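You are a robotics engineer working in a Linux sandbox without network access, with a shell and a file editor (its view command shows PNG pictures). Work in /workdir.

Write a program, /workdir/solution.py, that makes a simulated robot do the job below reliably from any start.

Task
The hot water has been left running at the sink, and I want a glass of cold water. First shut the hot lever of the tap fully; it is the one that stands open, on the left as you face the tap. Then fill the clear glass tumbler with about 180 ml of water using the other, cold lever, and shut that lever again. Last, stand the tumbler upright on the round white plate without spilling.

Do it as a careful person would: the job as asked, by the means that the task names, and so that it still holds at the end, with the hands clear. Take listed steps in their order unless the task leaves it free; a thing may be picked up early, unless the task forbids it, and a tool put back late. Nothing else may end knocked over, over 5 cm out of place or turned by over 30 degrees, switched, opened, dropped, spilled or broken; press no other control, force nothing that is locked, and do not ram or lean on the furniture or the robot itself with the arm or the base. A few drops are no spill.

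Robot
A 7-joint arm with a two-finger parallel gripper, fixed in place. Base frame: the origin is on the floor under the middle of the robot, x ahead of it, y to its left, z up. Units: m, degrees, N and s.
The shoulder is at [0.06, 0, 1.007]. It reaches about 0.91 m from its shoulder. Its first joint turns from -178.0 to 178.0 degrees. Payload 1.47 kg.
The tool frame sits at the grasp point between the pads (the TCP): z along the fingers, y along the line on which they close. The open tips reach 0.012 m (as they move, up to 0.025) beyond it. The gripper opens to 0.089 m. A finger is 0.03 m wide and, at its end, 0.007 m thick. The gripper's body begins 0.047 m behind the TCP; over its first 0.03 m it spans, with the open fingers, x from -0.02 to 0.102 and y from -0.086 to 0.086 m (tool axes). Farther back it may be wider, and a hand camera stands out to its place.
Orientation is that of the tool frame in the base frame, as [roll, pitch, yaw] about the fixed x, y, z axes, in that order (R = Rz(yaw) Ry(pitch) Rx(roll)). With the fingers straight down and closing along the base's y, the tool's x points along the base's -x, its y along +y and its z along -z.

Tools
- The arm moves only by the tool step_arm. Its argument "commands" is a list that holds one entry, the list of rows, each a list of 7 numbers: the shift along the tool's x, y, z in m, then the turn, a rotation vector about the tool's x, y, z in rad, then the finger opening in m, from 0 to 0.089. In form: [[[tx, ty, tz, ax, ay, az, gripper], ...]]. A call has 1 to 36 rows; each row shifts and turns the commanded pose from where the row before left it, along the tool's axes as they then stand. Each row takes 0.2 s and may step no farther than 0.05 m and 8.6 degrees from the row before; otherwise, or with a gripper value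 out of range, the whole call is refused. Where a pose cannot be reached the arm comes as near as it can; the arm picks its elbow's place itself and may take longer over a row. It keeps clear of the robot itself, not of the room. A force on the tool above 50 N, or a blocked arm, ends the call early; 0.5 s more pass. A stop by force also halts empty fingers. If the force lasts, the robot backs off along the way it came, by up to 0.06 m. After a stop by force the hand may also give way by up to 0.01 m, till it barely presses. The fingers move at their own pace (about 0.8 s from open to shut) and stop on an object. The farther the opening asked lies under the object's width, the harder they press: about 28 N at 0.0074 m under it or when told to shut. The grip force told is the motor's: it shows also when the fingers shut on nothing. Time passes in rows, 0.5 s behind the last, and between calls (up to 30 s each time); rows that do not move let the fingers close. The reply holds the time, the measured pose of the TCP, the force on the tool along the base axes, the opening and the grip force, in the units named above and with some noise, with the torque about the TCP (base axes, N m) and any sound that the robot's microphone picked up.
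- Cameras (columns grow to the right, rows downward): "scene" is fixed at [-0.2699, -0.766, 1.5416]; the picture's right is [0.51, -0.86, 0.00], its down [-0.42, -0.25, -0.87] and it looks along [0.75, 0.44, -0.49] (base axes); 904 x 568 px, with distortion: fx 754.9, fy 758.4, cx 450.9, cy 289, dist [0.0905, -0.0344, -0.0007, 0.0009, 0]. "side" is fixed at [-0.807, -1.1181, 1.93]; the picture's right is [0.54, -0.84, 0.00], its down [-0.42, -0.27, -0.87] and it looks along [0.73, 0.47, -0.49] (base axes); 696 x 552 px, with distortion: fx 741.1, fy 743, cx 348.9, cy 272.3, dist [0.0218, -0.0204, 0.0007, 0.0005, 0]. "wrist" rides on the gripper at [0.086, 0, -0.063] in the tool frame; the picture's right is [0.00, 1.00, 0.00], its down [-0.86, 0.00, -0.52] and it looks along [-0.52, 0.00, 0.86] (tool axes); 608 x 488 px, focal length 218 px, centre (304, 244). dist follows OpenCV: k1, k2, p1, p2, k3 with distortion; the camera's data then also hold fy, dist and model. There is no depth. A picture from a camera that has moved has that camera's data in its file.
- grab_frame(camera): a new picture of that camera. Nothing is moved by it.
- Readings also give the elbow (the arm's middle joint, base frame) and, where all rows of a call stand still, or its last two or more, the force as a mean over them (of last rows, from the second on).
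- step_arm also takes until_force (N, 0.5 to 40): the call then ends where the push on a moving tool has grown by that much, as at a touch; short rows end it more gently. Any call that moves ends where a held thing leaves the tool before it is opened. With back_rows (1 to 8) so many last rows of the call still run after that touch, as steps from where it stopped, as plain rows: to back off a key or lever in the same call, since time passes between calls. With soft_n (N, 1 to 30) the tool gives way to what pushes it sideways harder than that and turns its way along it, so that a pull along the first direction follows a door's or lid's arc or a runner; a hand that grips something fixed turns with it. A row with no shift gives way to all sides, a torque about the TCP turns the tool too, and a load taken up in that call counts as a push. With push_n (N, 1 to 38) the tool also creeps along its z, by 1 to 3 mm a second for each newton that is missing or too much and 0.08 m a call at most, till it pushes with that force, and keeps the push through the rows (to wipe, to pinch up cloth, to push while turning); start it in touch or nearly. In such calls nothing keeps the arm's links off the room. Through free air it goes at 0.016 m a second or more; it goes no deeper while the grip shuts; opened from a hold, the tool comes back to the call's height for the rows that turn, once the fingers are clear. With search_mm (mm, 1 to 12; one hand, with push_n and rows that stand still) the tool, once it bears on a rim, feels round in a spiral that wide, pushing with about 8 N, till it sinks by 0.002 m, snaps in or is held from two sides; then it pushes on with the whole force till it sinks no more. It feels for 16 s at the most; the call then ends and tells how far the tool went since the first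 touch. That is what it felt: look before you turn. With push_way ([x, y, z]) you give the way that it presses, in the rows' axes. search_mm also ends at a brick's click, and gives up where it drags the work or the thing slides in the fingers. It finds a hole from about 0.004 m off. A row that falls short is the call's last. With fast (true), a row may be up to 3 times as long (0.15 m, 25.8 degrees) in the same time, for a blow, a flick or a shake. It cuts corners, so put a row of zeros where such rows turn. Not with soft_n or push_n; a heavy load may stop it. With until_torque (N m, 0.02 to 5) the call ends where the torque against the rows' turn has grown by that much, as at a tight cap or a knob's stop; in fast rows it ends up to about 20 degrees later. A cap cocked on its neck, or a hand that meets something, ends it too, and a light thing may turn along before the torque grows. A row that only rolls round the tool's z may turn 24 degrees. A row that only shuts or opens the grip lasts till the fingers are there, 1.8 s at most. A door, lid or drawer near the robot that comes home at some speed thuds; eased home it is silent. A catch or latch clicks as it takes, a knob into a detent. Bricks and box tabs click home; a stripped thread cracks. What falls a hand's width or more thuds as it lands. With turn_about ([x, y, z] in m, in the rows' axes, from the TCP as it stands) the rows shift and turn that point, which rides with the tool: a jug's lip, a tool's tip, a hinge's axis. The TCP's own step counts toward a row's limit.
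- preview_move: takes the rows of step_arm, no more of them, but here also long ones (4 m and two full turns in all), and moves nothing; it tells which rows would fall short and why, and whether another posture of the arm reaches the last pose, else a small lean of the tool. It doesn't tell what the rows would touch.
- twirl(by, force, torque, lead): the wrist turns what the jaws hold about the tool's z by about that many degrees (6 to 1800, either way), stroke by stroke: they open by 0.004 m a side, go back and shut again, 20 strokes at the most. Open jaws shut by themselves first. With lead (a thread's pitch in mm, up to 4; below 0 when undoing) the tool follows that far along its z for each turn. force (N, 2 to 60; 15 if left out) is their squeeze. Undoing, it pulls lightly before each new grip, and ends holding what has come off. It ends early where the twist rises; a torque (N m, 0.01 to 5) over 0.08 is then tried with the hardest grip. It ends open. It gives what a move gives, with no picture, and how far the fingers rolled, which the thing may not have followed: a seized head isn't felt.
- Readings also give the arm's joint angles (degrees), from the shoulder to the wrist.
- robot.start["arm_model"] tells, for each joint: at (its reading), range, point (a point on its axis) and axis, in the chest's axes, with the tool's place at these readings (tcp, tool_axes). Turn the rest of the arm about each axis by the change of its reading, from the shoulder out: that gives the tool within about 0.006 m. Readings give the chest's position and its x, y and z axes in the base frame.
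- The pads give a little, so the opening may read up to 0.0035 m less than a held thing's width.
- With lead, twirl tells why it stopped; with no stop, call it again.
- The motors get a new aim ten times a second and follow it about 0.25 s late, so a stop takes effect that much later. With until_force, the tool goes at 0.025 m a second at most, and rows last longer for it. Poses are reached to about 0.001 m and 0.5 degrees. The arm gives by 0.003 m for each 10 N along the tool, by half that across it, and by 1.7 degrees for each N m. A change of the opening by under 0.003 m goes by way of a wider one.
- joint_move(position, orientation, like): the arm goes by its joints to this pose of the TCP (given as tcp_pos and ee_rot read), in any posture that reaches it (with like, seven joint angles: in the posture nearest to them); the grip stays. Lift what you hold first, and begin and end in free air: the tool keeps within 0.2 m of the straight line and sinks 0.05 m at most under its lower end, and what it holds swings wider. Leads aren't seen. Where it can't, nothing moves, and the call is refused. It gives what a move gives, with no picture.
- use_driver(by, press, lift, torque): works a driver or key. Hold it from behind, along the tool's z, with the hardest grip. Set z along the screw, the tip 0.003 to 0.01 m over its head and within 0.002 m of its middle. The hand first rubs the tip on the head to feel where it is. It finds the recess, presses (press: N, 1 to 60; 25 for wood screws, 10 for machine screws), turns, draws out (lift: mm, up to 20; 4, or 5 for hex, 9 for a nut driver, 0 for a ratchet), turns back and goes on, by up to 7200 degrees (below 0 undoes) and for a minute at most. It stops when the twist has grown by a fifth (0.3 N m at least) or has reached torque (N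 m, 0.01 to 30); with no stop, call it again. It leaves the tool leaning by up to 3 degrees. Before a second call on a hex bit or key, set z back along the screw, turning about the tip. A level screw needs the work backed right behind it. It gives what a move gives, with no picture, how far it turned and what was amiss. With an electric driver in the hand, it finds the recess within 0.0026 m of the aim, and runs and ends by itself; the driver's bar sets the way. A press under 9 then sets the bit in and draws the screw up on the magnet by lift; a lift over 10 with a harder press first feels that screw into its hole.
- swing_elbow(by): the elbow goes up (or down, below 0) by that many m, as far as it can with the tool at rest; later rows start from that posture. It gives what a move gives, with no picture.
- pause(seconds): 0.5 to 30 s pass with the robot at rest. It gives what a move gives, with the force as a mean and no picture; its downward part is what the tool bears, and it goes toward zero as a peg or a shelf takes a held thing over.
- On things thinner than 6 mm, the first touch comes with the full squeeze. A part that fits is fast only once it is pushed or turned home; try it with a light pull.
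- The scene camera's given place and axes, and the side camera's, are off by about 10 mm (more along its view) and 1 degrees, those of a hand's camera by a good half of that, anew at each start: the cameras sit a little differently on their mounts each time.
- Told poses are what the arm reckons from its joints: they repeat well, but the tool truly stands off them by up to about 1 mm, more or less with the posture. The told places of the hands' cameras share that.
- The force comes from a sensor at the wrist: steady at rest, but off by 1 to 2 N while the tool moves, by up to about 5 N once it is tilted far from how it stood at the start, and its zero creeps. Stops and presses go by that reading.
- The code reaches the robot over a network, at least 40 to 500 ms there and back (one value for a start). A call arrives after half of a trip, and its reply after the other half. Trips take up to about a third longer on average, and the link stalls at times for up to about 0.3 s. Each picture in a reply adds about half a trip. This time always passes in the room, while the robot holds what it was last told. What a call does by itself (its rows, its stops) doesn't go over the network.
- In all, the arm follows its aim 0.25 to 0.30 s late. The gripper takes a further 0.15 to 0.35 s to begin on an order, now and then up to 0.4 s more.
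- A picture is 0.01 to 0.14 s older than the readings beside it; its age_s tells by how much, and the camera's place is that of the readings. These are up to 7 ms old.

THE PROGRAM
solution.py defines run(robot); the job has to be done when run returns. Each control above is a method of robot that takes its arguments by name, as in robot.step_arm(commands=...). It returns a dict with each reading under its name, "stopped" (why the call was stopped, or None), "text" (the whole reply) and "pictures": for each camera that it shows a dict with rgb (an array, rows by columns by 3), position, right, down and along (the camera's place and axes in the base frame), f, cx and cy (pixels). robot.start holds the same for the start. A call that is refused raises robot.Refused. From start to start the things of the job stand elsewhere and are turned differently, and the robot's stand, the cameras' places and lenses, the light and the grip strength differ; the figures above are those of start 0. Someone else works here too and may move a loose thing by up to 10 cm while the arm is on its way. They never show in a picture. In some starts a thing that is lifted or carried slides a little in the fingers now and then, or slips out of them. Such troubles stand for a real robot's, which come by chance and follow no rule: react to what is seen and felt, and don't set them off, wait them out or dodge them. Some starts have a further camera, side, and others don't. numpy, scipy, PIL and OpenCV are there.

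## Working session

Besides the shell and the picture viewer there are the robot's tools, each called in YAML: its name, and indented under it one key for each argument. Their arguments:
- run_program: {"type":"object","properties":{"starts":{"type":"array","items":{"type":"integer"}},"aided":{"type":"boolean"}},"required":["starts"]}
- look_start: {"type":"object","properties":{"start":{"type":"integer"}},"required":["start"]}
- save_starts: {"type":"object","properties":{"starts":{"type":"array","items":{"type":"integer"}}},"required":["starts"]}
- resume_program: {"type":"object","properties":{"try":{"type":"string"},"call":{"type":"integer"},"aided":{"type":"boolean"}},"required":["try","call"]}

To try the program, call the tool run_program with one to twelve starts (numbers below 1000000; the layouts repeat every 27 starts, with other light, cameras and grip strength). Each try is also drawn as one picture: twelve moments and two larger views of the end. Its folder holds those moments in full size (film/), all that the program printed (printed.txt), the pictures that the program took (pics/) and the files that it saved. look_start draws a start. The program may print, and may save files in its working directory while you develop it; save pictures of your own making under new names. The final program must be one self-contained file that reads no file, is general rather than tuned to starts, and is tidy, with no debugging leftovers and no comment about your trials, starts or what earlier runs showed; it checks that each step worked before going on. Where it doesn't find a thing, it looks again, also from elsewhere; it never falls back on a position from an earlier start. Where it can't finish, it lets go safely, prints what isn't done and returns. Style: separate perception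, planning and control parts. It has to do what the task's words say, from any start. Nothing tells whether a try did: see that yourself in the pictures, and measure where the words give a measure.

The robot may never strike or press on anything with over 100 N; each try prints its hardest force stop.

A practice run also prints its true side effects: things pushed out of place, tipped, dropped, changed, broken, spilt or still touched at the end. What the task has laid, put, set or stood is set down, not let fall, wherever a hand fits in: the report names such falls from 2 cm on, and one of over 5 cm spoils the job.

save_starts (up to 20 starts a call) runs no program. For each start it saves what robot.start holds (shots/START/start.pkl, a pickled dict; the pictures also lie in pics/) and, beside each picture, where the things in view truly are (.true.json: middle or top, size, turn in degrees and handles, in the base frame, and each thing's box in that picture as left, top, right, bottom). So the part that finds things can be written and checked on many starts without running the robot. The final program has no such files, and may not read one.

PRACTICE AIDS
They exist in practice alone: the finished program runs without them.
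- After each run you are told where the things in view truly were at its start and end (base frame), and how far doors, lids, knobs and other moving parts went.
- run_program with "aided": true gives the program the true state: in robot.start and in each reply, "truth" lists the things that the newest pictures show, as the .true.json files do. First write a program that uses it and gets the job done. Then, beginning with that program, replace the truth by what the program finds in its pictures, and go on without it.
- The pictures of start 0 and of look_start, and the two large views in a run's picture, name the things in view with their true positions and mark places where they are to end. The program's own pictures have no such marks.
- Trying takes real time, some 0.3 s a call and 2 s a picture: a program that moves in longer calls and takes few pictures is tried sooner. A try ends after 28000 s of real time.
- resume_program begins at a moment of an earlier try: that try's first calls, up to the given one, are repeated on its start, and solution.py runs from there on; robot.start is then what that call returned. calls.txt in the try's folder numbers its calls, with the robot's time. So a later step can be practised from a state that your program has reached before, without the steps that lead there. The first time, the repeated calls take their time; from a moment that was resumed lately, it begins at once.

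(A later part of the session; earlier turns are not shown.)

```bash
cd /workdir; cat src/0_common.py src/2_planning.py
```

```text
"""Shut the hot lever, draw 180 ml of cold water into the tumbler and stand it on the plate.

With one hand the tumbler is dipped under a gentle stream, left on the counter while the
cold lever is shut, and then carried to the plate.

Poses are 4 x 4 matrices in the base frame. The tap's frame has its origin on the floor
under the riser, x towards the wall and y to the left as one faces the tap.
"""
from dataclasses import dataclass, field

import cv2
import numpy as np
from scipy.ndimage import gaussian_filter1d, map_coordinates
from scipy.optimize import least_squares
from scipy.spatial.transform import Rotation

UP = np.array([0.0, 0.0, 1.0])


class Trouble(Exception):
    """A step could not be done."""


# ======================================================================================
# Geometry, and the shapes of the things
# ======================================================================================

WORKTOP = 0.914                                   # height of the counter
DECK = 0.916                                      # height of the sink's rim
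SINK_RIM = (-0.460, 0.050, -0.495, 0.331)         # x from, x to, y from, y to (tap's frame)
BASINS = ((-0.422, -0.050, -0.066, 0.293), (-0.422, -0.050, -0.455, -0.090))
COUNTER_FRONT, COUNTER_CORNER, WALL = -0.480, 0.560, 0.100

HOT, COLD = 1, -1                                 # the side of the tap that a lever is on
LEVER_AXIS_HEIGHT = 0.966
LEVER_HANDLE, LEVER_LENGTH = 0.066, 0.086
SPOUT_REACH, SPOUT_RADIUS, OUTLET_HEIGHT = 0.190, 0.012, 1.090

GLASS_RADIUS, GLASS_HEIGHT = 0.0385, 0.092
PLATE_RADIUS, PLATE_RIM_HEIGHT, PLATE_WELL_HEIGHT = 0.100, 0.019, 0.006


def unit(v):
    return v / np.maximum(np.linalg.norm(v, axis=-1, keepdims=True), 1e-12)


def pose_of(position=(0, 0, 0), rotation=np.eye(3)):
    pose = np.eye(4)
    pose[:3, :3], pose[:3, 3] = rotation, position
    return pose


def turn(vector):
    return Rotation.from_rotvec(vector).as_matrix()


def yawed(x, y, yaw, z=0.0):
    return pose_of((x, y, z), turn(yaw * UP))


def apply(pose, points):
    return np.asarray(points, float) @ pose[:3, :3].T + pose[:3, 3]


def shifted(pose, by):
    return pose_of(pose[:3, 3] + by, pose[:3, :3])


def backed(pose, distance):
    """The pose drawn back along the fingers."""
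    return shifted(pose, -distance * pose[:3, 2])


def gap(a, b):
    """The shift (m) and the turn (degrees) between two poses."""
    angle = Rotation.from_matrix(a[:3, :3].T @ b[:3, :3]).magnitude()
    return np.linalg.norm(b[:3, 3] - a[:3, 3]), np.degrees(angle)


def blend(a, b, shares):
    """Poses on the straight way from a to b."""
    shares = np.asarray(shares, float)[:, None]
    vector = Rotation.from_matrix(a[:3, :3].T @ b[:3, :3]).as_rotvec()
    poses = np.tile(np.eye(4), (len(shares), 1, 1))
    poses[:, :3, :3] = a[:3, :3] @ turn(shares * vector)
    poses[:, :3, 3] = a[:3, 3] + shares * (b[:3, 3] - a[:3, 3])
    return poses


def lever_point(side, angle, radius):
    """A point on a lever's rod in the tap's frame; angle is 0 degrees when it is shut."""
    angle, radius = np.radians(angle), np.asarray(radius, float)
    splay = 0.072 + 0.12 * (radius - LEVER_HANDLE)
    return np.stack([-radius * np.sin(angle), side * splay,
                     LEVER_AXIS_HEIGHT + radius * np.cos(angle)], -1)


def spout_line(swivel):
    """The middle line of the gooseneck in the tap's frame, from the riser to the outlet."""
    bend, arc = SPOUT_REACH / 2, np.linspace(0, np.pi, 25)
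    out = np.r_[np.zeros(10), bend * (1 - np.cos(arc)), np.full(3, SPOUT_REACH)]
    height = np.r_[np.linspace(1.012, 1.115, 10), 1.125 + bend * np.sin(arc),
                   np.linspace(1.115, OUTLET_HEIGHT, 3)]
    swivel = np.radians(swivel)
    return np.stack([-out * np.cos(swivel), -out * np.sin(swivel), height], -1)


@dataclass
class Room:
    """What has been found so far. The glass and the plate are given by their feet."""
    tap: np.ndarray
    swivel: float = 0.0
    levers: dict = field(default_factory=dict)
    glass: np.ndarray = None
    plate: np.ndarray = None

    def local(self, points):
        return apply(np.linalg.inv(self.tap), points)

    def outlet(self):
        return apply(self.tap, spout_line(self.swivel)[-1])

    def worktop(self):
        return WORKTOP + self.tap[2, 3]


# ======================================================================================
# Planning
# ======================================================================================

GRASP_HEIGHT = 0.069        # of the TCP over the glass's foot
GRASP_PITCH = 20.0          # degrees that the fingers point under the level on the glass
GRASP_SHORT = 0.003         # the TCP stays this far short of the glass's axis
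CARRY_LIFT = 0.035          # of the glass's foot over the counter
WANTED_CLEARANCE = 0.04

# Balls round the hand: x, y, z in the tool frame and radius.
HAND_BALLS = np.array([
    [0, 0, -0.075, 0.035], [0, 0.045, -0.07, 0.028], [0, -0.045, -0.07, 0.028],
    [0, 0, -0.12, 0.05], [0, 0, -0.17, 0.045], [0, 0, -0.22, 0.045], [0, 0, -0.26, 0.045],
    [0.094, 0, -0.077, 0.027], [-0.04, 0, -0.097, 0.028]])


class Kinematics:
    """The arm's forward and inverse kinematics, for many postures at once."""

    def __init__(self, start):
        model = start["arm_model"]
        chest = np.array(start["chest position"])
        self.at, self.limits = np.array(model["at"]), np.array(model["range"])
        self.points = np.array(model["point"]) + chest
        self.axes = unit(np.array(model["axis"]))
        axes = Rotation.from_matrix(np.array(model["tool_axes"]).T).as_matrix()
        self.tool = pose_of(np.array(model["tcp"]) + chest, axes)
        self.shoulder = self.points[1]

    def forward(self, joints):
        """The tool's poses, and each joint's point and axis."""
        chain = np.tile(np.eye(4), (len(joints), 1, 1))
        link = chain.copy()
        points, axes = [], []
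        for point, axis, angle in zip(self.points, self.axes, np.radians(joints - self.at).T):
            points.append(chain[:, :3, :3] @ point + chain[:, :3, 3])
            axes.append(chain[:, :3, :3] @ axis)
            link[:, :3, :3] = turn(angle[:, None] * axis)
            link[:, :3, 3] = point - link[:, :3, :3] @ point
            chain = chain @ link
        return chain @ self.tool, np.stack(points, 1), np.stack(axes, 1)

    def inverse(self, targets, joints, rounds):
        """Least joint motion towards the targets, as the arm does it; also the misses."""
        lever = 0.3
        for _ in range(rounds):
            tools, points, axes = self.forward(joints)
            twist = targets[:, :3, :3] @ tools[:, :3, :3].transpose(0, 2, 1)
            error = np.hstack([targets[:, :3, 3] - tools[:, :3, 3],
                               lever * Rotation.from_matrix(twist).as_rotvec()])
            columns = np.concatenate([np.cross(axes, tools[:, None, :3, 3] - points),
                                      lever * axes], 2)
            square = columns.transpose(0, 2, 1) @ columns + 1e-4 * np.eye(6)
            step = np.degrees(columns @ np.linalg.solve(square, error[..., None]))[..., 0]
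            step *= 20 / np.maximum(np.abs(step).max(1, keepdims=True), 20)
            joints = np.clip(joints + step, *self.limits.T)
        return joints, np.linalg.norm(error, axis=1)

    def balls(self, joints):
        """Centres and radii of balls that cover the forearm and the hand."""
        tools, points, axes = self.forward(joints)
        elbow, wrist = points[:, 3], points[:, 5]
        bend = wrist - 0.25 * axes[:, 4]
        arm = [elbow, bend, wrist - 0.17 * axes[:, 4], wrist - 0.085 * axes[:, 4], wrist,
               wrist + 0.05 * axes[:, 5], wrist - 0.05 * axes[:, 5]]
        hand = np.einsum("nij,kj->nki", tools[:, :3, :3], HAND_BALLS[:, :3]) + tools[:, None, :3, 3]
        radii = np.r_[0.075, 0.06, 0.055, 0.05, 0.045, 0.042, 0.042, HAND_BALLS[:, 3]]
        return np.concatenate([np.stack(arm, 1), hand], 1), radii

    def seeds(self, target):
        """Postures to start the search from: several elbows, each with several wrists."""
        x, y = target[:2, 3] - self.shoulder[:2]
        bearing = np.degrees(np.arctan2(y, x))
        return np.array([[bearing + swing, lean, -swing, 115, roll, pitch, -roll]
                         for swing, lean in ((-70, 25), (-35, 15), (0, 15), (35, 15), (70, 25),
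                                             (0, -35))
                         for roll, pitch in ((0, -30), (0, 30), (80, 30), (-80, 30))], float)


def distance_to_room(room, points, mind_glass):
    """How far points are from the counter, the wall, the cupboards, the tap and the glass."""
    local = room.local(points)
    x, y, z = np.moveaxis(local, -1, 0)

    def outside(*overshoots):
        return np.linalg.norm(np.maximum(np.stack(overshoots), 0), axis=0)

    spout = spout_line(room.swivel)
    outlet = spout[-1]
    distances = [
        outside(z - DECK, np.minimum(COUNTER_FRONT - x, COUNTER_CORNER - y)),
        WALL - x,
        outside(1.38 - z, WALL - 0.33 - x),                     # the wall cupboards
        outside(0.73 - y, x + 0.2, -0.4 - x, z - 1.25),         # what stands in the far corner
        np.linalg.norm(local[..., None, :] - spout, axis=-1).min(-1) - SPOUT_RADIUS,
        outside(np.hypot(x - outlet[0], y - outlet[1]), z - outlet[2])]      # the stream
    if mind_glass and room.glass is not None:
        offset = points - room.glass
        distances.append(outside(np.linalg.norm(offset[..., :2], axis=-1) - GLASS_RADIUS,
                                 offset[..., 2] - GLASS_HEIGHT))
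    return np.min(distances, axis=0)


@dataclass
class Route:
    """Tool poses to go through, and the posture to begin them in."""
    poses: list
    posture: np.ndarray
    cost: float
    choice: object


class Planner:
    """Plays moves through on the arm's model and picks those with the most room."""

    def __init__(self, kinematics, room):
        self.kinematics, self.room = kinematics, room

    def routes(self, joints, options, mind_glass=True, jump=True):
        """Workable routes, best first, for options that map a choice to a list of poses.

        With jump the arm gets to the first pose by its joints, in whichever posture suits
        the rest; without, it goes there in a straight line.
        """
        kinematics = self.kinematics
        joints = np.array(joints, float)
        here = kinematics.forward(joints[None])[0][0]
        choices = list(options)
        if jump:
            seeds = [np.vstack([joints, kinematics.seeds(options[c][0])]) for c in choices]
            owner = np.repeat(np.arange(len(choices)), len(seeds[0]))
            firsts = np.array([options[c][0] for c in choices])[owner]
            postures, miss = kinematics.inverse(firsts, np.vstack(seeds), 30)
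            owner, postures = owner[miss < 0.001], postures[miss < 0.001]
            if not len(owner):
                return []
            cost = self._jump_cost(joints, postures)
            paths = [options[c] for c in choices]
        else:
            owner, postures = np.arange(len(choices)), np.tile(joints, (len(choices), 1))
            cost = np.zeros(len(choices))
            paths = [[here, *options[c]] for c in choices]
        cost = cost + self._path_cost(paths, owner, postures, mind_glass)
        return [Route(options[choices[owner[i]]], postures[i], cost[i], choices[owner[i]])
                for i in np.argsort(cost) if np.isfinite(cost[i])]

    def _jump_cost(self, joints, postures):
        shares = np.linspace(0, 1, 17)
        track = joints + shares[:, None, None] * (postures - joints)
        places = np.array([self.kinematics.forward(step)[0][:, :3, 3] for step in track])
        line = places[0] + shares[:, None, None] * (places[-1] - places[0])
        strays = np.linalg.norm(places - line, axis=-1).max(0) > 0.17
        sinks = places[..., 2].min(0) < np.minimum(places[0, :, 2], places[-1, :, 2]) - 0.04
        tips = distance_to_room(self.room, places[1:], True).min(0) < 0.045
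        cost = self._track_cost(track[1:], True) + np.abs(postures - joints).max(1) / 300
        return np.where(strays | sinks | tips, np.inf, cost)

    def _path_cost(self, paths, owner, postures, mind_glass):
        track, worst = [postures], np.zeros(len(owner))
        for leg in range(1, len(paths[0])):
            spans = np.array([gap(path[leg - 1], path[leg]) for path in paths])
            count = int(np.ceil((spans / [0.025, 5.0]).max())) or 1
            shares = np.arange(1, count + 1) / count
            steps = np.array([blend(path[leg - 1], path[leg], shares) for path in paths])
            for targets in steps[owner].transpose(1, 0, 2, 3):
                joints, miss = self.kinematics.inverse(targets, track[-1], 4)
                track.append(joints)
                worst = np.maximum(worst, miss)
        track = np.array(track)
        jerks = np.abs(np.diff(track, axis=0, prepend=track[:1])).max((0, 2))
        travel = np.abs(np.diff(track, axis=0)).max(2).sum(0)
        cost = self._track_cost(track, mind_glass) + (jerks / 20) ** 2 + travel / 400
        return np.where(worst > 0.002, np.inf, cost)

    def _track_cost(self, track, mind_glass):
        """The cost of coming near the room, the robot's own column or the joints' ends,
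        and of swinging the elbow out."""
        kinematics = self.kinematics
        least = np.inf
        for joints in track:
            centres, radii = kinematics.balls(joints)
            offset = centres - kinematics.shoulder
            offset[..., 2] = np.maximum(offset[..., 2], 0)
            column = np.linalg.norm(offset, axis=-1) - 0.10
            free = np.minimum(distance_to_room(self.room, centres, mind_glass), column)
            least = np.minimum(least, free - radii)
        low, high = kinematics.limits.T
        margin = np.minimum(track - low, high - track).min(0)
        self.least = least
        cost = 3 * (np.maximum(1 - least / WANTED_CLEARANCE, 0) ** 2).sum(1)
        cost += (np.maximum(1 - margin / 20, 0) ** 2).sum(1)
        cost += 0.5 * (np.abs(track[..., 2]).max(0) / 90) ** 4
        return np.where(least.min(1) < 0.003, np.inf, cost)


def aimed(room, position, heading, pitch):
    """A tool pose with the camera on top; heading 0 faces the wall, pitch points down."""
    heading, pitch = np.radians([heading, pitch])
    ahead = np.array([np.cos(heading), np.sin(heading), 0.0])
    z = np.cos(pitch) * ahead - np.sin(pitch) * UP
    x = np.sin(pitch) * ahead + np.cos(pitch) * UP
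    return pose_of(position, room.tap[:3, :3] @ np.stack([x, np.cross(z, x), z], 1))


def bearing(room, origin, target):
    """The heading from one point to another."""
    x, y, _ = room.local(target) - room.local(origin)
    return np.degrees(np.arctan2(y, x))


def lookout_options(room, place, heading, pitch):
    """Poses near one that is given in the tap's frame, to take a picture from."""
    return {(ahead, swing): [aimed(room, apply(room.tap, np.add(place, (ahead, 0, 0))),
                                   heading + swing, pitch)]
            for ahead in (0.0, 0.03) for swing in (-8, 0, 8)}


def lever_pose(room, side, angle, heading, pitch):
    """The tool on a lever's handle, with the pads lying flat against the rod."""
    handle = apply(room.tap, lever_point(side, angle, LEVER_HANDLE))
    rod = unit(handle - apply(room.tap, lever_point(side, angle, 0.0)))
    _, y, z = aimed(room, handle, -side * heading, pitch)[:3, :3].T
    y = unit(y - (y @ rod) * rod)
    z = unit(z - (z @ y) * y)
    return pose_of(handle, np.stack([np.cross(y, z), y, z], 1))


def lever_stroke(room, side, start, end, style, count):
    """Poses along a lever's arc. The hand tilts with the lever as far as it well can,
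    so that the rod does not creep in the pads."""
    heading, upright_pitch = style
    tilt = min(1.0, 22.0 / max(start, end, 1.0))
    return [lever_pose(room, side, angle, heading, upright_pitch - tilt * max(angle, 0))
            for angle in np.linspace(start, end, count)]


def lever_standoffs(room, side, pose):
    """The way in to a lever: in front of the spout, then wide of it, then close up."""
    front = aimed(room, apply(room.tap, (-0.32, side * 0.15, 1.14)), -side * 8, 35)
    wide = shifted(backed(pose, 0.13), side * 0.045 * room.tap[:3, 1] + 0.02 * UP)
    return front, wide, backed(pose, 0.052)


def lever_options(room, side, start, end):
    options = {}
    for style in [(heading, pitch) for heading in (10, 20, 30) for pitch in (34, 42, 50)]:
        stroke = lever_stroke(room, side, start, end, style, 5)
        options[style] = [*lever_standoffs(room, side, stroke[0]), *stroke,
                          *lever_standoffs(room, side, stroke[-1])[::-1]]
    return options


def glass_pose(room, foot, heading):
    """The tool as it holds a glass whose foot is at that point."""
    pose = aimed(room, foot + GRASP_HEIGHT * UP, heading, GRASP_PITCH)
    return shifted(pose, -GRASP_SHORT * level_ahead(pose))


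def level_ahead(pose):
    return unit(pose[:3, 2] * [1, 1, 0])


def glass_standoffs(pose):
    """A far and a near pose before a glass; from the far one the fingers pass over it."""
    near = shifted(pose, -0.062 * level_ahead(pose))
    return shifted(near, -0.02 * level_ahead(pose) + 0.075 * UP), near


def dip_poses(room, heading):
    """The glass just short of the stream, and under it with the camera clear of the spout."""
    foot = np.r_[room.outlet()[:2], room.worktop() + 0.003]
    pose = glass_pose(room, foot, heading)
    return shifted(pose, -0.066 * level_ahead(pose)), shifted(pose, -0.014 * level_ahead(pose))


def lifted(pose):
    return shifted(pose, CARRY_LIFT * UP)


def headings(room, shoulder, target, swings):
    return [bearing(room, shoulder, target) + swing for swing in swings]


def way_to_stream(room, heading):
    ready, under = dip_poses(room, heading)
    return [lifted(ready), ready, under]


def way_to_stand(room, foot, heading):
    """Poses that set the glass down at a point and take the hand away from it."""
    pose = glass_pose(room, foot, heading)
    return [lifted(pose), pose, *glass_standoffs(pose)[::-1]]


def stream_options(room, shoulder):
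    return {h: way_to_stream(room, h)
            for h in headings(room, shoulder, room.outlet(), (-15, 0, 15, 30))}


def stand_options(room, shoulder, foot):
    return {h: way_to_stand(room, foot, h)
            for h in headings(room, shoulder, foot, (-30, -15, 0, 15, 30, 45, 60))}


def pick_options(room, shoulder, onward):
    """Ways to take the glass, each followed by each of the onward ways."""
    options = {}
    for heading in headings(room, shoulder, room.glass, (-45, -30, -15, 0, 15, 30, 45, 60)):
        pose = glass_pose(room, room.glass, heading)
        for choice, way in onward.items():
            options[heading, choice] = [*glass_standoffs(pose), pose, lifted(pose), *way]
    return options
```

```bash
cd /workdir; cat src/3_arm.py dev/collect.py dev/util.py dev/pm.py
```

```text
# ======================================================================================
# Control: the arm
# ======================================================================================

ROW_TIME, MOST_ROWS = 0.2, 36
OPEN, LEVER_OPENING = 0.089, 0.04


class Arm:
    """Moves the tool, keeping track of the commanded pose that each row builds on."""

    def __init__(self, robot):
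        self.robot, self.reading = robot, robot.start
        self.command = self.measured()
        self.opening = OPEN

    def measured(self):
        rotation = Rotation.from_euler("xyz", self.reading["ee_rot"], degrees=True)
        return pose_of(self.reading["tcp_pos"], rotation.as_matrix())

    def joints(self):
        return self.reading["joint angles"]

    def width(self):
        return self.reading["gripper_width"]

    def follow(self, poses, **guards):
        """One row for each pose. Tells whether the arm went through without a stop."""
        for first in range(0, len(poses), MOST_ROWS):
            rows = []
            for pose in poses[first:first + MOST_ROWS]:
                step = np.linalg.inv(self.command) @ pose
                twist = Rotation.from_matrix(step[:3, :3]).as_rotvec()
                rows.append([*step[:3, 3].tolist(), *twist.tolist(), self.opening])
                self.command = pose
            self.reading = self.robot.step_arm(commands=[rows], **guards)
            if self.reading["stopped"]:
                self.command = self.measured()
                return False
        return True

    def glide(self, start, targets, speed):
        """Poses, one for each row, that ease from each target to the next."""
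        poses = []
        for target in targets:
            shift, angle = gap(start, target)
            count = int(np.ceil(1.5 * max(shift / speed, angle / (200 * speed)) / ROW_TIME)) or 1
            shares = np.arange(1, count + 1) / count
            poses.extend(blend(start, target, shares ** 2 * (3 - 2 * shares)))
            start = target
        return poses

    def move(self, *targets, speed=0.18, **guards):
        return self.follow(self.glide(self.command, targets, speed), **guards)

    def jump(self, pose, posture):
        orientation = Rotation.from_matrix(pose[:3, :3]).as_euler("xyz", degrees=True)
        self.reading = self.robot.joint_move(position=pose[:3, 3].tolist(),
                                             orientation=orientation.tolist(),
                                             like=posture.tolist())
        self.command = self.measured() if self.reading["stopped"] else pose
        return not self.reading["stopped"]

    def grip(self, opening):
        self.opening = opening
        self.follow([self.command] * 2)

    def load(self, seconds):
        """The mean downward force on the tool while it rests."""
        self.reading = self.robot.pause(seconds=seconds)
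        return -self.reading["mean force"][2]


import pickle
def frame_from(things):
    h=[t for t in things if t['name']=='hot tap'][0]; Y=-np.array(h['axis']); Y/=np.linalg.norm(Y); X=np.cross(Y,[0,0,1]); o=np.array(h['pivot'])-0.041*Y; o[2]=0
    return pose_of(o,np.stack([X,Y,UP],1))
def run(robot):
    a=Arm(robot); k=Kinematics(robot.start); sh=k.shoulder; log=[('start',robot.start['pictures'],robot.start['truth'],robot.start)]; T={}
    def upd(tr):
        for t in tr: T[t['name']]=t
        room.glass=np.r_[T['tumbler']['centre'][:2],WORKTOP]; room.plate=np.array(T['plate']['top'])
    room=Room(frame_from(robot.start['truth'])); P=Planner(k,room); upd(robot.start['truth'])
    def say(tag,*x):
        r=a.reading; print(tag,r['time_s'],'err',np.round(gap(a.command,a.measured()),4),'F',r.get('mean force',r['ft_force']),'T',r['ft_torque'],'w',r['gripper_width'],r['grip_force'],'q',np.round(r['joint angles']).astype(int),r['stopped'],*x)
    def look(tag,cam='wrist',rest=True):
        if rest: a.load(0.5)
        r=robot.grab_frame(camera=cam); log.append((tag,r['pictures'],r['truth'],{x:y for x,y in a.reading.items() if x!='pictures'})); upd(r['truth'])
        say(tag,[(t['name'][:4],t.get('now',t.get('centre'))) for t in r['truth'] if t['name'] in('hot tap','cold tap','tumbler')])
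    def begin(opts,**kw):
        for r in P.routes(a.joints(),opts,**kw)[:5]:
            try: a.jump(r.poses[0],r.posture); say('jump',np.round(r.choice),r.posture.round(),round(r.cost,2)); return r
            except robot.Refused as e: print('refused',e)
    def lever(side,s,e,tag,force):
        r=begin(lever_options(room,side,s,e)); look(tag+'_front'); a.opening=LEVER_OPENING
        a.move(r.poses[1]); look(tag+'_wide'); a.move(r.poses[2]); look(tag+'_near')
        st=lever_stroke(room,side,s,e,r.choice,int(abs(e-s)/4)+2)
        a.move(st[0],until_force=8); a.grip(0.0); say('gripped')
        a.follow(st[1:],until_force=force); say('stroke',room.local(a.measured()[:3,3]).round(4)); a.grip(LEVER_OPENING)
        f,w,n=lever_standoffs(room,side,a.command); a.move(n); look(tag+'_done'); a.move(w); look(tag+'_donewide');a.move(f); say('out')
    def pick(onward,tag):
        r=begin(pick_options(room,sh,onward),mind_glass=False); a.opening=OPEN; h=r.choice[0]
        for i in (0,1):
            for n in range(3):
                g=room.glass.copy(); a.move(glass_standoffs(glass_pose(room,g,h))[i]); look(tag+('_far','_near')[i])
                if np.linalg.norm(g-room.glass)<0.005: break
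                print('MOVED'); a.move(glass_standoffs(glass_pose(room,g,h))[0]); a.move(glass_standoffs(glass_pose(room,room.glass,h))[0])
        p=glass_pose(room,room.glass,h); a.move(p,until_force=4); look(tag+'_in'); a.load(2); say('tare'); a.grip(0.06); a.move(lifted(p),speed=0.08); look(tag+'_up'); a.load(2); say('weigh')
        return r.choice[1]
    def stand(foot,tag):
        r=P.routes(a.joints(),stand_options(room,sh,foot),mind_glass=False,jump=False)[0]
        a.move(r.poses[0],speed=0.1); look(tag+'_over'); a.move(shifted(r.poses[1],0.012*UP),speed=0.06); a.load(0.5)
        a.move(shifted(r.poses[1],-0.015*UP),speed=0.012,until_force=3); say('down',(a.measured()-r.poses[1])[:3,3].round(4)); a.grip(OPEN); look(tag+'_open')
        f,n=glass_standoffs(a.command); a.move(n,speed=0.06); look(tag+'_near'); a.move(f); look(tag+'_far')
    try:
        begin(lookout_options(room,(-.42,.2,1.24),5,50)); look('A')
        begin(lookout_options(room,(-.27,.26,1.14),-25,28)); look('B')
        lever(HOT,60,-12,'hot',20)
        ang=[22,25,19,28][int(abs(robot.start['tcp_pos'][0])*1e4)%4]
        lever(COLD,0,ang,'cold',30); ang=T['cold tap']['now']
        h=pick(stream_options(room,sh),'pick'); home=room.glass.copy(); home=log[-3][2]; home=np.r_[[t for t in home if t['name']=='tumbler'][0]['centre'][:2],WORKTOP]
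        up,ready,under=way_to_stream(room,h); a.move(up,ready,speed=0.12); look('fill0'); w0=a.load(4); say('w0')
        for n in range(6):
            a.follow(a.glide(ready,[under],0.1)+[under]*(10 if n else 12)+a.glide(under,[ready],0.1)); w=a.load(3); look(f'fill{n+1}',rest=False); print('ML',(w-w0)*102)
            if w-w0>1.65: break
        a.move(up,speed=0.1); stand(home,'park'); room.glass=home
        lever(COLD,ang,-12,'shut',20); room.glass=home
        pick(stand_options(room,sh,room.plate),'pick2'); stand(room.plate,'plate')
        look('end','scene')
    finally:
        pickle.dump(log,open('log.pkl','wb'))
import pickle,cv2,numpy as np,json,glob
from scipy.spatial.transform import Rotation as Rot
def load(i): return pickle.load(open(f'/workdir/shots/{i}/start.pkl','rb'))
def truth(i):
    T={}
    for f in glob.glob(f'/workdir/shots/{i}/pics/*.true.json'):
        for t in json.load(open(f))['things']: T[t['name']]=t
    return T
def frame_from(T):
    h=T['hot tap']; Y=-np.array(h['axis']); Y/=np.linalg.norm(Y); X=np.cross(Y,[0,0,1]); o=np.array(h['pivot'])-0.041*Y; o[2]=0
    M=np.eye(4); M[:3,0]=X; M[:3,1]=Y; M[:3,3]=o
    return M
def tf(M,P): return np.asarray(P)@M[:3,:3].T+M[:3,3]
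def project(c,P):
    d=np.asarray(P)-c['position']; z=d@np.asarray(c['along']); z=np.where(z>1e-3,z,np.nan)
    x=d@np.asarray(c['right'])/z; y=d@np.asarray(c['down'])/z
    if 'dist' in c:
        k1,k2,p1,p2,k3=c['dist']; r2=np.minimum(x*x+y*y,1.0); g=1+k1*r2+k2*r2**2+k3*r2**3
        x,y=x*g+2*p1*x*y+p2*(r2+2*x*x), y*g+p1*(r2+2*y*y)+2*p2*x*y
    return np.stack([c['f']*x+c['cx'],c.get('fy',c['f'])*y+c['cy']],-1)
def mont(ims,cols,w=None,h=None):
    if w: ims=[cv2.resize(i,(w,h),interpolation=cv2.INTER_AREA if w<i.shape[1] else cv2.INTER_CUBIC) for i in ims]
    ims=list(ims)
    while len(ims)%cols: ims.append(np.zeros_like(ims[0]))
    return np.vstack([np.hstack(ims[i:i+cols]) for i in range(0,len(ims),cols)])
import sys,glob; sys.path.insert(0,'/workdir/dev')
from util import *
d=sys.argv[1]; cam=sys.argv[2]; cols=int(sys.argv[3]); sc=float(sys.argv[4]); sl=eval('slice('+sys.argv[5]+')') if len(sys.argv)>5 else slice(None)
fs=sorted(glob.glob(f'/workdir/runs/{d}*/pics/*_{cam}.png'))[sl]
ims=[]
for f in fs:
    im=cv2.imread(f); cv2.putText(im,f.split('/')[-1][:3],(5,25),0,0.8,(0,255,0),2); ims.append(im)
cv2.imwrite('/workdir/v/p.png',mont(ims,cols,int(ims[0].shape[1]*sc),int(ims[0].shape[0]*sc)))
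```

```bash
cd /workdir; cut -c1-260 runs/006_start16/printed.txt; echo; cut -c1-260 runs/006_start3/printed.txt | grep -E "stroke|ML|gripped|tare|weigh|w0|down|MOVED"
```

```text
refused it found no way there; nothing moved
jump 6.3 err [0.0004 0.2236] F [-0.2, 0.6, -0.1] T [-0.05, -0.01, -0.01] w 0.089 0.1 q [-100  -31    8  102 -148  -78  137] None [ 0. -8.] [ -1. -72. -19. 128. -40.  86.  25.] 0.37
A 7.4 err [1.000e-04 2.172e-01] F [0.24, -0.01, -0.05] T [-0.03, 0.02, -0.01] w 0.089 0.0 q [-100  -30    8  102 -149  -78  138] None [('hot ', 60.0), ('tumb', [0.41, -0.141, 0.96])]
jump 9.5 err [0.0007 0.2   ] F [0.3, 0.3, 0.1] T [-0.02, 0.03, -0.03] w 0.089 0.1 q [-102  -44   32  131 -129  -31  146] None [0. 8.] [-100.  -43.   31.  131. -132.  -30.  149.] 0.18
B 10.6 err [0.0005 0.2058] F [0.15, 0.29, 0.04] T [-0.02, 0.01, -0.03] w 0.089 0.1 q [-102  -44   32  131 -129  -31  146] None [('hot ', 60.0), ('tumb', [0.41, -0.141, 0.96]), ('cold', 0.0)]
jump 15.5 err [0.0003 0.1651] F [0.1, 0.1, 0.1] T [0.0, 0.01, 0.0] w 0.089 0.1 q [-35 -58 -29 154 -35  27  12] None [20 42] [-34. -59. -30. 154. -35.  28.  12.] 2.3
hot_front 16.6 err [2.000e-04 2.811e-01] F [0.25, 0.2, 0.07] T [-0.04, 0.02, -0.04] w 0.089 0.0 q [-35 -58 -29 154 -35  27  12] None [('hot ', 60.0), ('tumb', [0.41, -0.141, 0.96]), ('cold', 0.0)]
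hot_wide 20.0 err [0.0005 0.1627] F [0.39, 0.05, -0.03] T [-0.04, 0.0, -0.06] w 0.04 0.0 q [-50  -6 -20 150 -25 -36  19] None [('hot ', 60.0), ('tumb', [0.41, -0.141, 0.96]), ('cold', 0.0)]
hot_near 23.0 err [0.0004 0.1834] F [0.26, -0.02, 0.01] T [-0.02, -0.01, -0.01] w 0.04 0.1 q [-54  17 -22 131 -34 -44  31] None [('hot ', 60.0), ('tumb', [0.41, -0.141, 0.96]), ('cold', 0.0)]
gripped 27.7 err [0.001  0.1633] F [-0.13, -0.3, -0.03] T [-0.14, 0.07, -0.01] w 0.0131 28.2 q [-55  26 -20 120 -33 -42  33] None
stroke 32.2 err [0.0072 1.2392] F [-10.7, 10.1, 4.3] T [0.43, -0.5, 0.06] w 0.0141 26.8 q [-69  25   8  95 -38  15  28] None [0.0078 0.0689 1.0332]
hot_done 36.7 err [0.0006 0.208 ] F [0.19, -0.04, -0.05] T [0.0, 0.01, 0.0] w 0.0403 0.0 q [-68  16   8 102 -37  17  29] None [('hot ', -0.0), ('tumb', [0.41, -0.141, 0.96]), ('cold', 0.0)]
hot_donewide 39.7 err [0.0007 0.208 ] F [0.3, 0.02, -0.09] T [-0.01, 0.04, -0.04] w 0.0403 0.0 q [-64   1  10 109 -33  26  29] None [('hot ', -0.0), ('tumb', [0.41, -0.141, 0.96]), ('cold', 0.0)]
out 42.7 err [0.0002 0.0601] F [0.5, 0.0, 0.1] T [0.0, 0.04, -0.03] w 0.0403 0.1 q [-49 -54 -17 155  -7  23  -9] None
refused it found no way there; nothing moved
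jump 46.1 err [0.0005 0.2311] F [0.0, -0.1, 0.0] T [-0.01, 0.0, 0.03] w 0.0403 0.1 q [-97   3 -16 101  58  70 -94] None [20 34] [-104.    3.   -8.  101.   58.   70.  -94.] 1.38
cold_front 47.2 err [0.0002 0.1203] F [0.21, 0.0, -0.21] T [-0.02, 0.03, -0.01] w 0.0403 0.0 q [-97   3 -16 101  58  70 -94] None [('hot ', -0.0), ('tumb', [0.41, -0.141, 0.96]), ('cold', 0.0)]
cold_wide 51.2 err [0.0002 0.1048] F [0.28, 0.04, -0.1] T [-0.01, 0.01, 0.02] w 0.0403 0.2 q [-95  49  -4  39  58  80 -73] None [('hot ', -0.0), ('tumb', [0.41, -0.141, 0.96]), ('cold', 0.0)]
cold_near 54.2 err [0.0008 0.1048] F [0.3, -0.02, -0.13] T [-0.02, -0.02, 0.02] w 0.0403 0.1 q [-86  41  -2  61  60  64 -80] None [('hot ', -0.0), ('tumb', [0.41, -0.141, 0.96]), ('cold', 0.0)]
gripped 58.9 err [0.0024 0.1609] F [0.23, -2.69, -0.01] T [-0.07, -0.06, 0.18] w 0.0128 27.2 q [-82  48  -2  55  60  61 -79] None
stroke 61.1 err [0.0045 0.935 ] F [3.3, -12.2, 0.5] T [0.01, -0.42, 0.1] w 0.0128 28.0 q [ -93   38   11   81   90   53 -120] None [-0.0273 -0.074   1.0258]
cold_done 65.7 err [0.0006 0.245 ] F [0.45, -0.07, -0.2] T [-0.04, -0.04, 0.0] w 0.0403 0.1 q [ -98   32   10   89   89   58 -122] None [('hot ', -0.0), ('tumb', [0.41, -0.141, 0.96]), ('cold', 25.3)]
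cold_donewide 68.8 err [0.0005 0.245 ] F [0.3, -0.16, -0.02] T [-0.01, -0.01, 0.03] w 0.0403 0.1 q [-105   31    5   86   84   69 -116] None [('hot ', -0.0), ('tumb', [0.41, -0.141, 0.96]), ('cold', 25.3)]
out 71.3 err [2.000e-04 2.236e-01] F [0.6, -0.4, 0.2] T [0.03, 0.07, 0.0] w 0.0403 0.1 q [-106    3   -6  101   58   69  -94] None
jump 75.2 err [0.0012 0.3444] F [0.2, -0.2, -0.1] T [0.0, 0.0, 0.05] w 0.0403 0.2 q [ -88  -19   12  140   63  101 -129] None [83.  1.] [ -89.  -19.   13.  140.   63.  101. -130.] 1.32
pick_far 78.8 err [1.000e-04 2.798e-01] F [0.18, -0.27, -0.07] T [0.0, 0.0, 0.04] w 0.089 0.1 q [ -88  -18   12  140   63  101 -129] None [('hot ', -0.0), ('tumb', [0.41, -0.141, 0.96])]
pick_near 81.6 err [0.0008 0.2798] F [0.33, -0.28, 0.05] T [0.0, 0.0, 0.06] w 0.089 0.1 q [ -84  -12   14  146   65   91 -138] None [('hot ', -0.0), ('tumb', [0.41, -0.141, 0.96])]
pick_in 86.1 err [0.0005 0.2798] F [0.17, -0.19, 0.12] T [-0.03, 0.02, 0.03] w 0.089 0.1 q [ -81  -16   22  149   74   86 -136] None [('hot ', -0.0), ('tumb', [0.41, -0.141, 0.96])]
tare 88.9 err [0.0005 0.2798] F [0.21, -0.15, 0.08] T [-0.03, 0.04, 0.05] w 0.089 0.1 q [ -81  -16   22  149   74   86 -136] None
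pick_up 93.2 err [0.0007 0.1578] F [0.2, -0.06, -2.71] T [0.0, 0.0, 0.03] w 0.0781 27.9 q [ -80  -20   20  148   74   89 -130] None [('hot ', -0.0), ('tumb', [0.41, -0.14, 0.995])]
weigh 96.0 err [0.0006 0.1869] F [0.22, -0.07, -2.77] T [0.02, -0.03, 0.01] w 0.0781 28.2 q [ -80  -20   20  148   74   89 -130] None
fill0 104.0 err [3.000e-04 3.008e-01] F [0.57, 0.18, -2.69] T [-0.01, 0.04, -0.05] w 0.0781 27.9 q [ -99   -6    7  141  107   46 -133] None [('hot ', -0.0), ('tumb', [0.171, -0.51, 0.964]), ('cold', 25.3)]
w0 108.8 err [2.000e-04 3.008e-01] F [0.59, 0.18, -2.74] T [-0.03, 0.0, -0.04] w 0.0781 27.5 q [ -99   -6    7  141  107   46 -133] None
fill1 117.1 err [0.0006 0.3008] F [0.36, 0.19, -3.42] T [-0.03, 0.01, -0.06] w 0.0781 27.6 q [ -97   -6    6  141  107   46 -133] None [('hot ', -0.0), ('tumb', [0.17, -0.51, 0.963]), ('cold', 25.3)]
ML 69.35999999999997
fill2 125.2 err [0.0004 0.3008] F [0.4, 0.09, -4.05] T [-0.02, 0.01, -0.03] w 0.0781 28.0 q [ -96   -6    5  141  107   46 -133] None [('hot ', -0.0), ('tumb', [0.171, -0.51, 0.963]), ('cold', 25.3)]
ML 133.61999999999995
fill3 133.3 err [3.000e-04 3.008e-01] F [0.44, 0.12, -4.58] T [-0.03, 0.0, -0.02] w 0.0781 28.2 q [ -95   -6    4  141  107   46 -133] None [('hot ', -0.0), ('tumb', [0.171, -0.51, 0.963]), ('cold', 25.3)]
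ML 187.67999999999998
park_over 143.3 err [0.0005 0.2788] F [0.27, -0.39, -4.24] T [-0.01, 0.03, 0.06] w 0.0781 27.8 q [ -80  -21   20  148   74   89 -130] None [('hot ', -0.0), ('tumb', [0.41, -0.14, 0.995])]
down 148.5 err [0. 0.] F [0.2, 0.1, -3.9] T [-0.02, 0.02, 0.02] w 0.0781 27.7 q [ -79  -16   20  149   74   85 -135] stopped in row 10: the force on the tool changed by as much as was asked; the commanded pose now lies on the row's line, as far along as the to
park_open 151.3 err [0.0004 0.1   ] F [0.26, -0.09, -0.1] T [0.02, -0.02, 0.03] w 0.089 0.1 q [ -79  -16   20  149   74   85 -135] None [('hot ', -0.0), ('tumb', [0.41, -0.14, 0.96])]
park_near 154.9 err [0.0007 0.1   ] F [0.44, -0.22, 0.07] T [-0.03, 0.05, 0.06] w 0.089 0.1 q [ -84  -12   13  146   65   90 -138] None [('hot ', -0.0), ('tumb', [0.41, -0.14, 0.96])]
park_far 157.7 err [0.0011 0.1   ] F [0.28, -0.3, -0.14] T [0.0, 0.0, 0.04] w 0.089 0.1 q [ -84  -19    8  140   62  100 -129] None [('hot ', -0.0), ('tumb', [0.41, -0.14, 0.96])]
jump 160.4 err [0.0007 0.2828] F [0.3, -0.1, 0.0] T [0.0, 0.03, 0.0] w 0.089 0.0 q [-124    4   13  101   57   69  -93] None [20 34] [-140.    4.   29.  102.   56.   68.  -93.] 2.64
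shut_front 161.7 err [1.000e-04 2.236e-01] F [0.46, -0.11, -0.13] T [-0.01, 0.02, -0.01] w 0.089 0.0 q [-124    3   13  101   57   69  -94] None [('hot ', -0.0), ('tumb', [0.41, -0.14, 0.96]), ('cold', 25.3)]
shut_wide 165.3 err [0.0005 0.1734] F [0.49, 0.13, -0.17] T [-0.04, -0.03, -0.03] w 0.0397 0.0 q [-115   33   20   84   76   64 -114] None [('hot ', -0.0), ('tumb', [0.41, -0.14, 0.96]), ('cold', 25.3)]
shut_near 168.3 err [0.0009 0.1734] F [0.46, -0.18, -0.08] T [-0.02, -0.01, 0.03] w 0.0397 0.1 q [-109   34   25   88   81   52 -119] None [('hot ', -0.0), ('tumb', [0.41, -0.14, 0.96]), ('cold', 25.3)]
gripped 172.9 err [0.0024 0.2873] F [0.66, -2.56, -0.17] T [-0.08, -0.01, -0.12] w 0.0128 28.5 q [-103   40   25   81   81   47 -118] None
stroke 175.6 err [0. 0.] F [-1.3, 4.5, 0.3] T [-0.32, -0.02, 0.04] w 0.0128 28.1 q [-88  48  10  56  50  56 -75] stopped in row 10: the force on the tool changed by as much as was asked; the commanded pose now lies on the row's line, as far along as the tool g
shut_done 179.9 err [0.0014 0.649 ] F [0.62, 0.16, -0.14] T [-0.04, 0.01, -0.04] w 0.04 0.1 q [-92  42  10  60  51  60 -76] None [('hot ', -0.0), ('tumb', [0.41, -0.14, 0.96]), ('cold', -0.0)]
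shut_donewide 182.9 err [0.0015 0.649 ] F [0.39, 0.1, -0.19] T [-0.02, 0.01, 0.0] w 0.04 0.0 q [-99  50   8  37  48  78 -69] None [('hot ', -0.0), ('tumb', [0.41, -0.14, 0.96]), ('cold', -0.0)]
out 185.8 err [0.0017 0.7007] F [0.4, 0.2, -0.4] T [-0.06, -0.01, -0.03] w 0.04 0.0 q [-113    4    1  100   57   70  -93] None
jump 190.6 err [0.0013 0.4048] F [0.5, -0.5, 0.1] T [0.0, 0.03, 0.11] w 0.04 0.0 q [ -88  -19   12  140   63  101 -129] None [83. 73.] [ -90.  -19.   14.  140.   63.  101. -130.] 0.49
pick2_far 194.3 err [2.000e-04 2.057e-01] F [0.26, -0.08, -0.13] T [0.01, -0.03, 0.03] w 0.089 0.0 q [ -88  -19   12  140   63  101 -129] None [('hot ', -0.0), ('tumb', [0.41, -0.14, 0.96])]
pick2_near 197.1 err [0.0005 0.3038] F [0.31, -0.3, 0.16] T [-0.02, 0.04, 0.07] w 0.089 0.0 q [ -85  -13   14  146   65   91 -138] None [('hot ', -0.0), ('tumb', [0.41, -0.14, 0.96])]
pick2_in 201.6 err [0.0006 0.3045] F [0.24, -0.25, 0.02] T [0.01, 0.0, 0.05] w 0.089 0.0 q [ -78  -16   19  150   74   85 -135] None [('hot ', -0.0), ('tumb', [0.41, -0.14, 0.96])]
tare 204.4 err [0.0006 0.3045] F [0.27, -0.22, 0.01] T [-0.01, 0.01, 0.04] w 0.089 0.0 q [ -78  -16   19  150   74   85 -135] None
pick2_up 208.5 err [0.0005 0.1205] F [0.62, -0.15, -4.52] T [0.02, -0.01, 0.06] w 0.0781 28.0 q [ -80  -20   20  148   74   89 -130] None [('hot ', -0.0), ('tumb', [0.41, -0.139, 0.994])]
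weigh 211.3 err [0.0004 0.1205] F [0.63, -0.17, -4.48] T [0.01, 0.02, 0.11] w 0.0781 27.5 q [ -80  -20   20  148   74   89 -130] None
plate_over 218.0 err [2.000e-04 2.785e-01] F [0.37, -0.22, -4.5] T [0.01, -0.01, 0.05] w 0.0781 27.6 q [ -58   28   36   98   76   41 -113] None [('hot ', -0.0), ('tumb', [0.723, -0.202, 1.001])]
down 223.3 err [0. 0.] F [0.8, 0.2, -2.5] T [-0.07, 0.05, 0.04] w 0.0781 27.9 q [ -58   31   36   99   78   40 -118] stopped in row 10: the force on the tool changed by as much as was asked; the commanded pose now lies on the row's line, as far along as the to
plate_open 225.9 err [0.     0.0346] F [0.35, -0.1, -0.01] T [0.01, 0.0, 0.05] w 0.089 0.0 q [ -58   31   36   99   78   40 -118] None [('hot ', -0.0), ('tumb', [0.723, -0.202, 0.966])]
plate_near 229.5 err [0.0008 0.2   ] F [0.74, -0.25, -0.11] T [0.02, 0.0, 0.09] w 0.089 0.0 q [ -65   25   34  107   79   47 -122] None [('hot ', -0.0), ('tumb', [0.723, -0.202, 0.966])]
plate_far 232.3 err [0.0011 0.1113] F [0.55, -0.22, -0.31] T [0.03, -0.04, 0.06] w 0.089 0.1 q [ -67   16   33  106   76   53 -112] None [('hot ', -0.0), ('tumb', [0.723, -0.202, 0.966])]
end 233.6 err [0.001  0.2088] F [0.49, -0.25, -0.28] T [0.02, 0.0, 0.09] w 0.089 0.0 q [ -67   16   33  106   76   53 -112] None [('hot ', -0.0), ('tumb', [0.723, -0.202, 0.966])]

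gripped 23.4 err [0.0017 0.365 ] F [-1.11, 1.16, 0.79] T [0.0, -0.03, -0.05] w 0.0132 27.7 q [  34   28   10   93 -146   16  155] None
stroke 27.7 err [0. 0.] F [-0.5, 1.5, 0.1] T [0.12, -0.04, 0.01] w 0.0128 27.1 q [ 41  43  14  62 -55  47  60] stopped in row 18: the force on the tool changed by as much as was asked; the commanded pose now lies on the row's line, as far along as the tool got
gripped 55.9 err [0.0006 0.1306] F [-1.33, 0.0, 0.38] T [-0.05, -0.02, 0.12] w 0.0128 28.7 q [ 26  47   0  59  57  43 -68] None
stroke 58.0 err [0.0034 0.6692] F [5.8, 5.6, 0.3] T [0.37, 0.03, 0.01] w 0.0128 28.1 q [  12   39   21   80   99   31 -124] None [-0.0248 -0.0712  1.0271]
tare 87.1 err [0.0004 0.1364] F [-0.26, -0.03, 0.19] T [0.0, -0.07, -0.03] w 0.0888 0.0 q [  29    6   36  128   92   53 -130] None
weigh 94.6 err [0.0003 0.1468] F [-0.31, 0.15, -2.51] T [-0.05, -0.1, 0.01] w 0.078 27.4 q [  28    2   36  128   90   55 -124] None
w0 107.9 err [0.0003 0.2119] F [-0.53, 0.02, -2.1] T [-0.06, -0.04, -0.05] w 0.078 27.6 q [   7    0   14  134  107   45 -133] None
ML 43.85999999999997
ML 93.83999999999999
ML 134.64
ML 181.55999999999997
down 157.3 err [0. 0.] F [-0.1, -0.2, -3.5] T [0.0, -0.05, 0.01] w 0.078 27.7 q [  30    6   35  129   92   53 -130] stopped in row 10: the force on the tool changed by as much as was asked; the commanded pose now lies on the row's line, as far along as the to
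gripped 182.5 err [0.0001 0.0949] F [-1.12, -0.04, 0.59] T [-0.06, 0.0, 0.12] w 0.0128 27.6 q [  25   38    0   80  106   39 -121] None
stroke 184.9 err [0. 0.] F [-2.7, 0.1, 0.2] T [0.0, -0.27, -0.05] w 0.0128 27.7 q [ 33  48 -13  57  66  47 -69] stopped in row 9: the force on the tool changed by as much as was asked; the commanded pose now lies on the row's line, as far along as the tool got
tare 213.9 err [0.0003 0.1147] F [-0.03, 0.2, -0.07] T [-0.01, -0.05, 0.04] w 0.0888 0.1 q [  64   14   -5  118   80   72 -128] None
weigh 221.4 err [0.0003 0.1116] F [-0.06, 0.15, -4.44] T [-0.02, -0.05, 0.07] w 0.078 28.2 q [  64   10   -5  116   79   73 -124] None
down 233.3 err [0. 0.] F [-0.2, 0.1, -2.3] T [-0.04, -0.03, 0.01] w 0.078 27.7 q [  67   52   -9   60   88   55 -103] stopped in row 10: the force on the tool changed by as much as was asked; the commanded pose now lies on the row's line, as far along as the t
```

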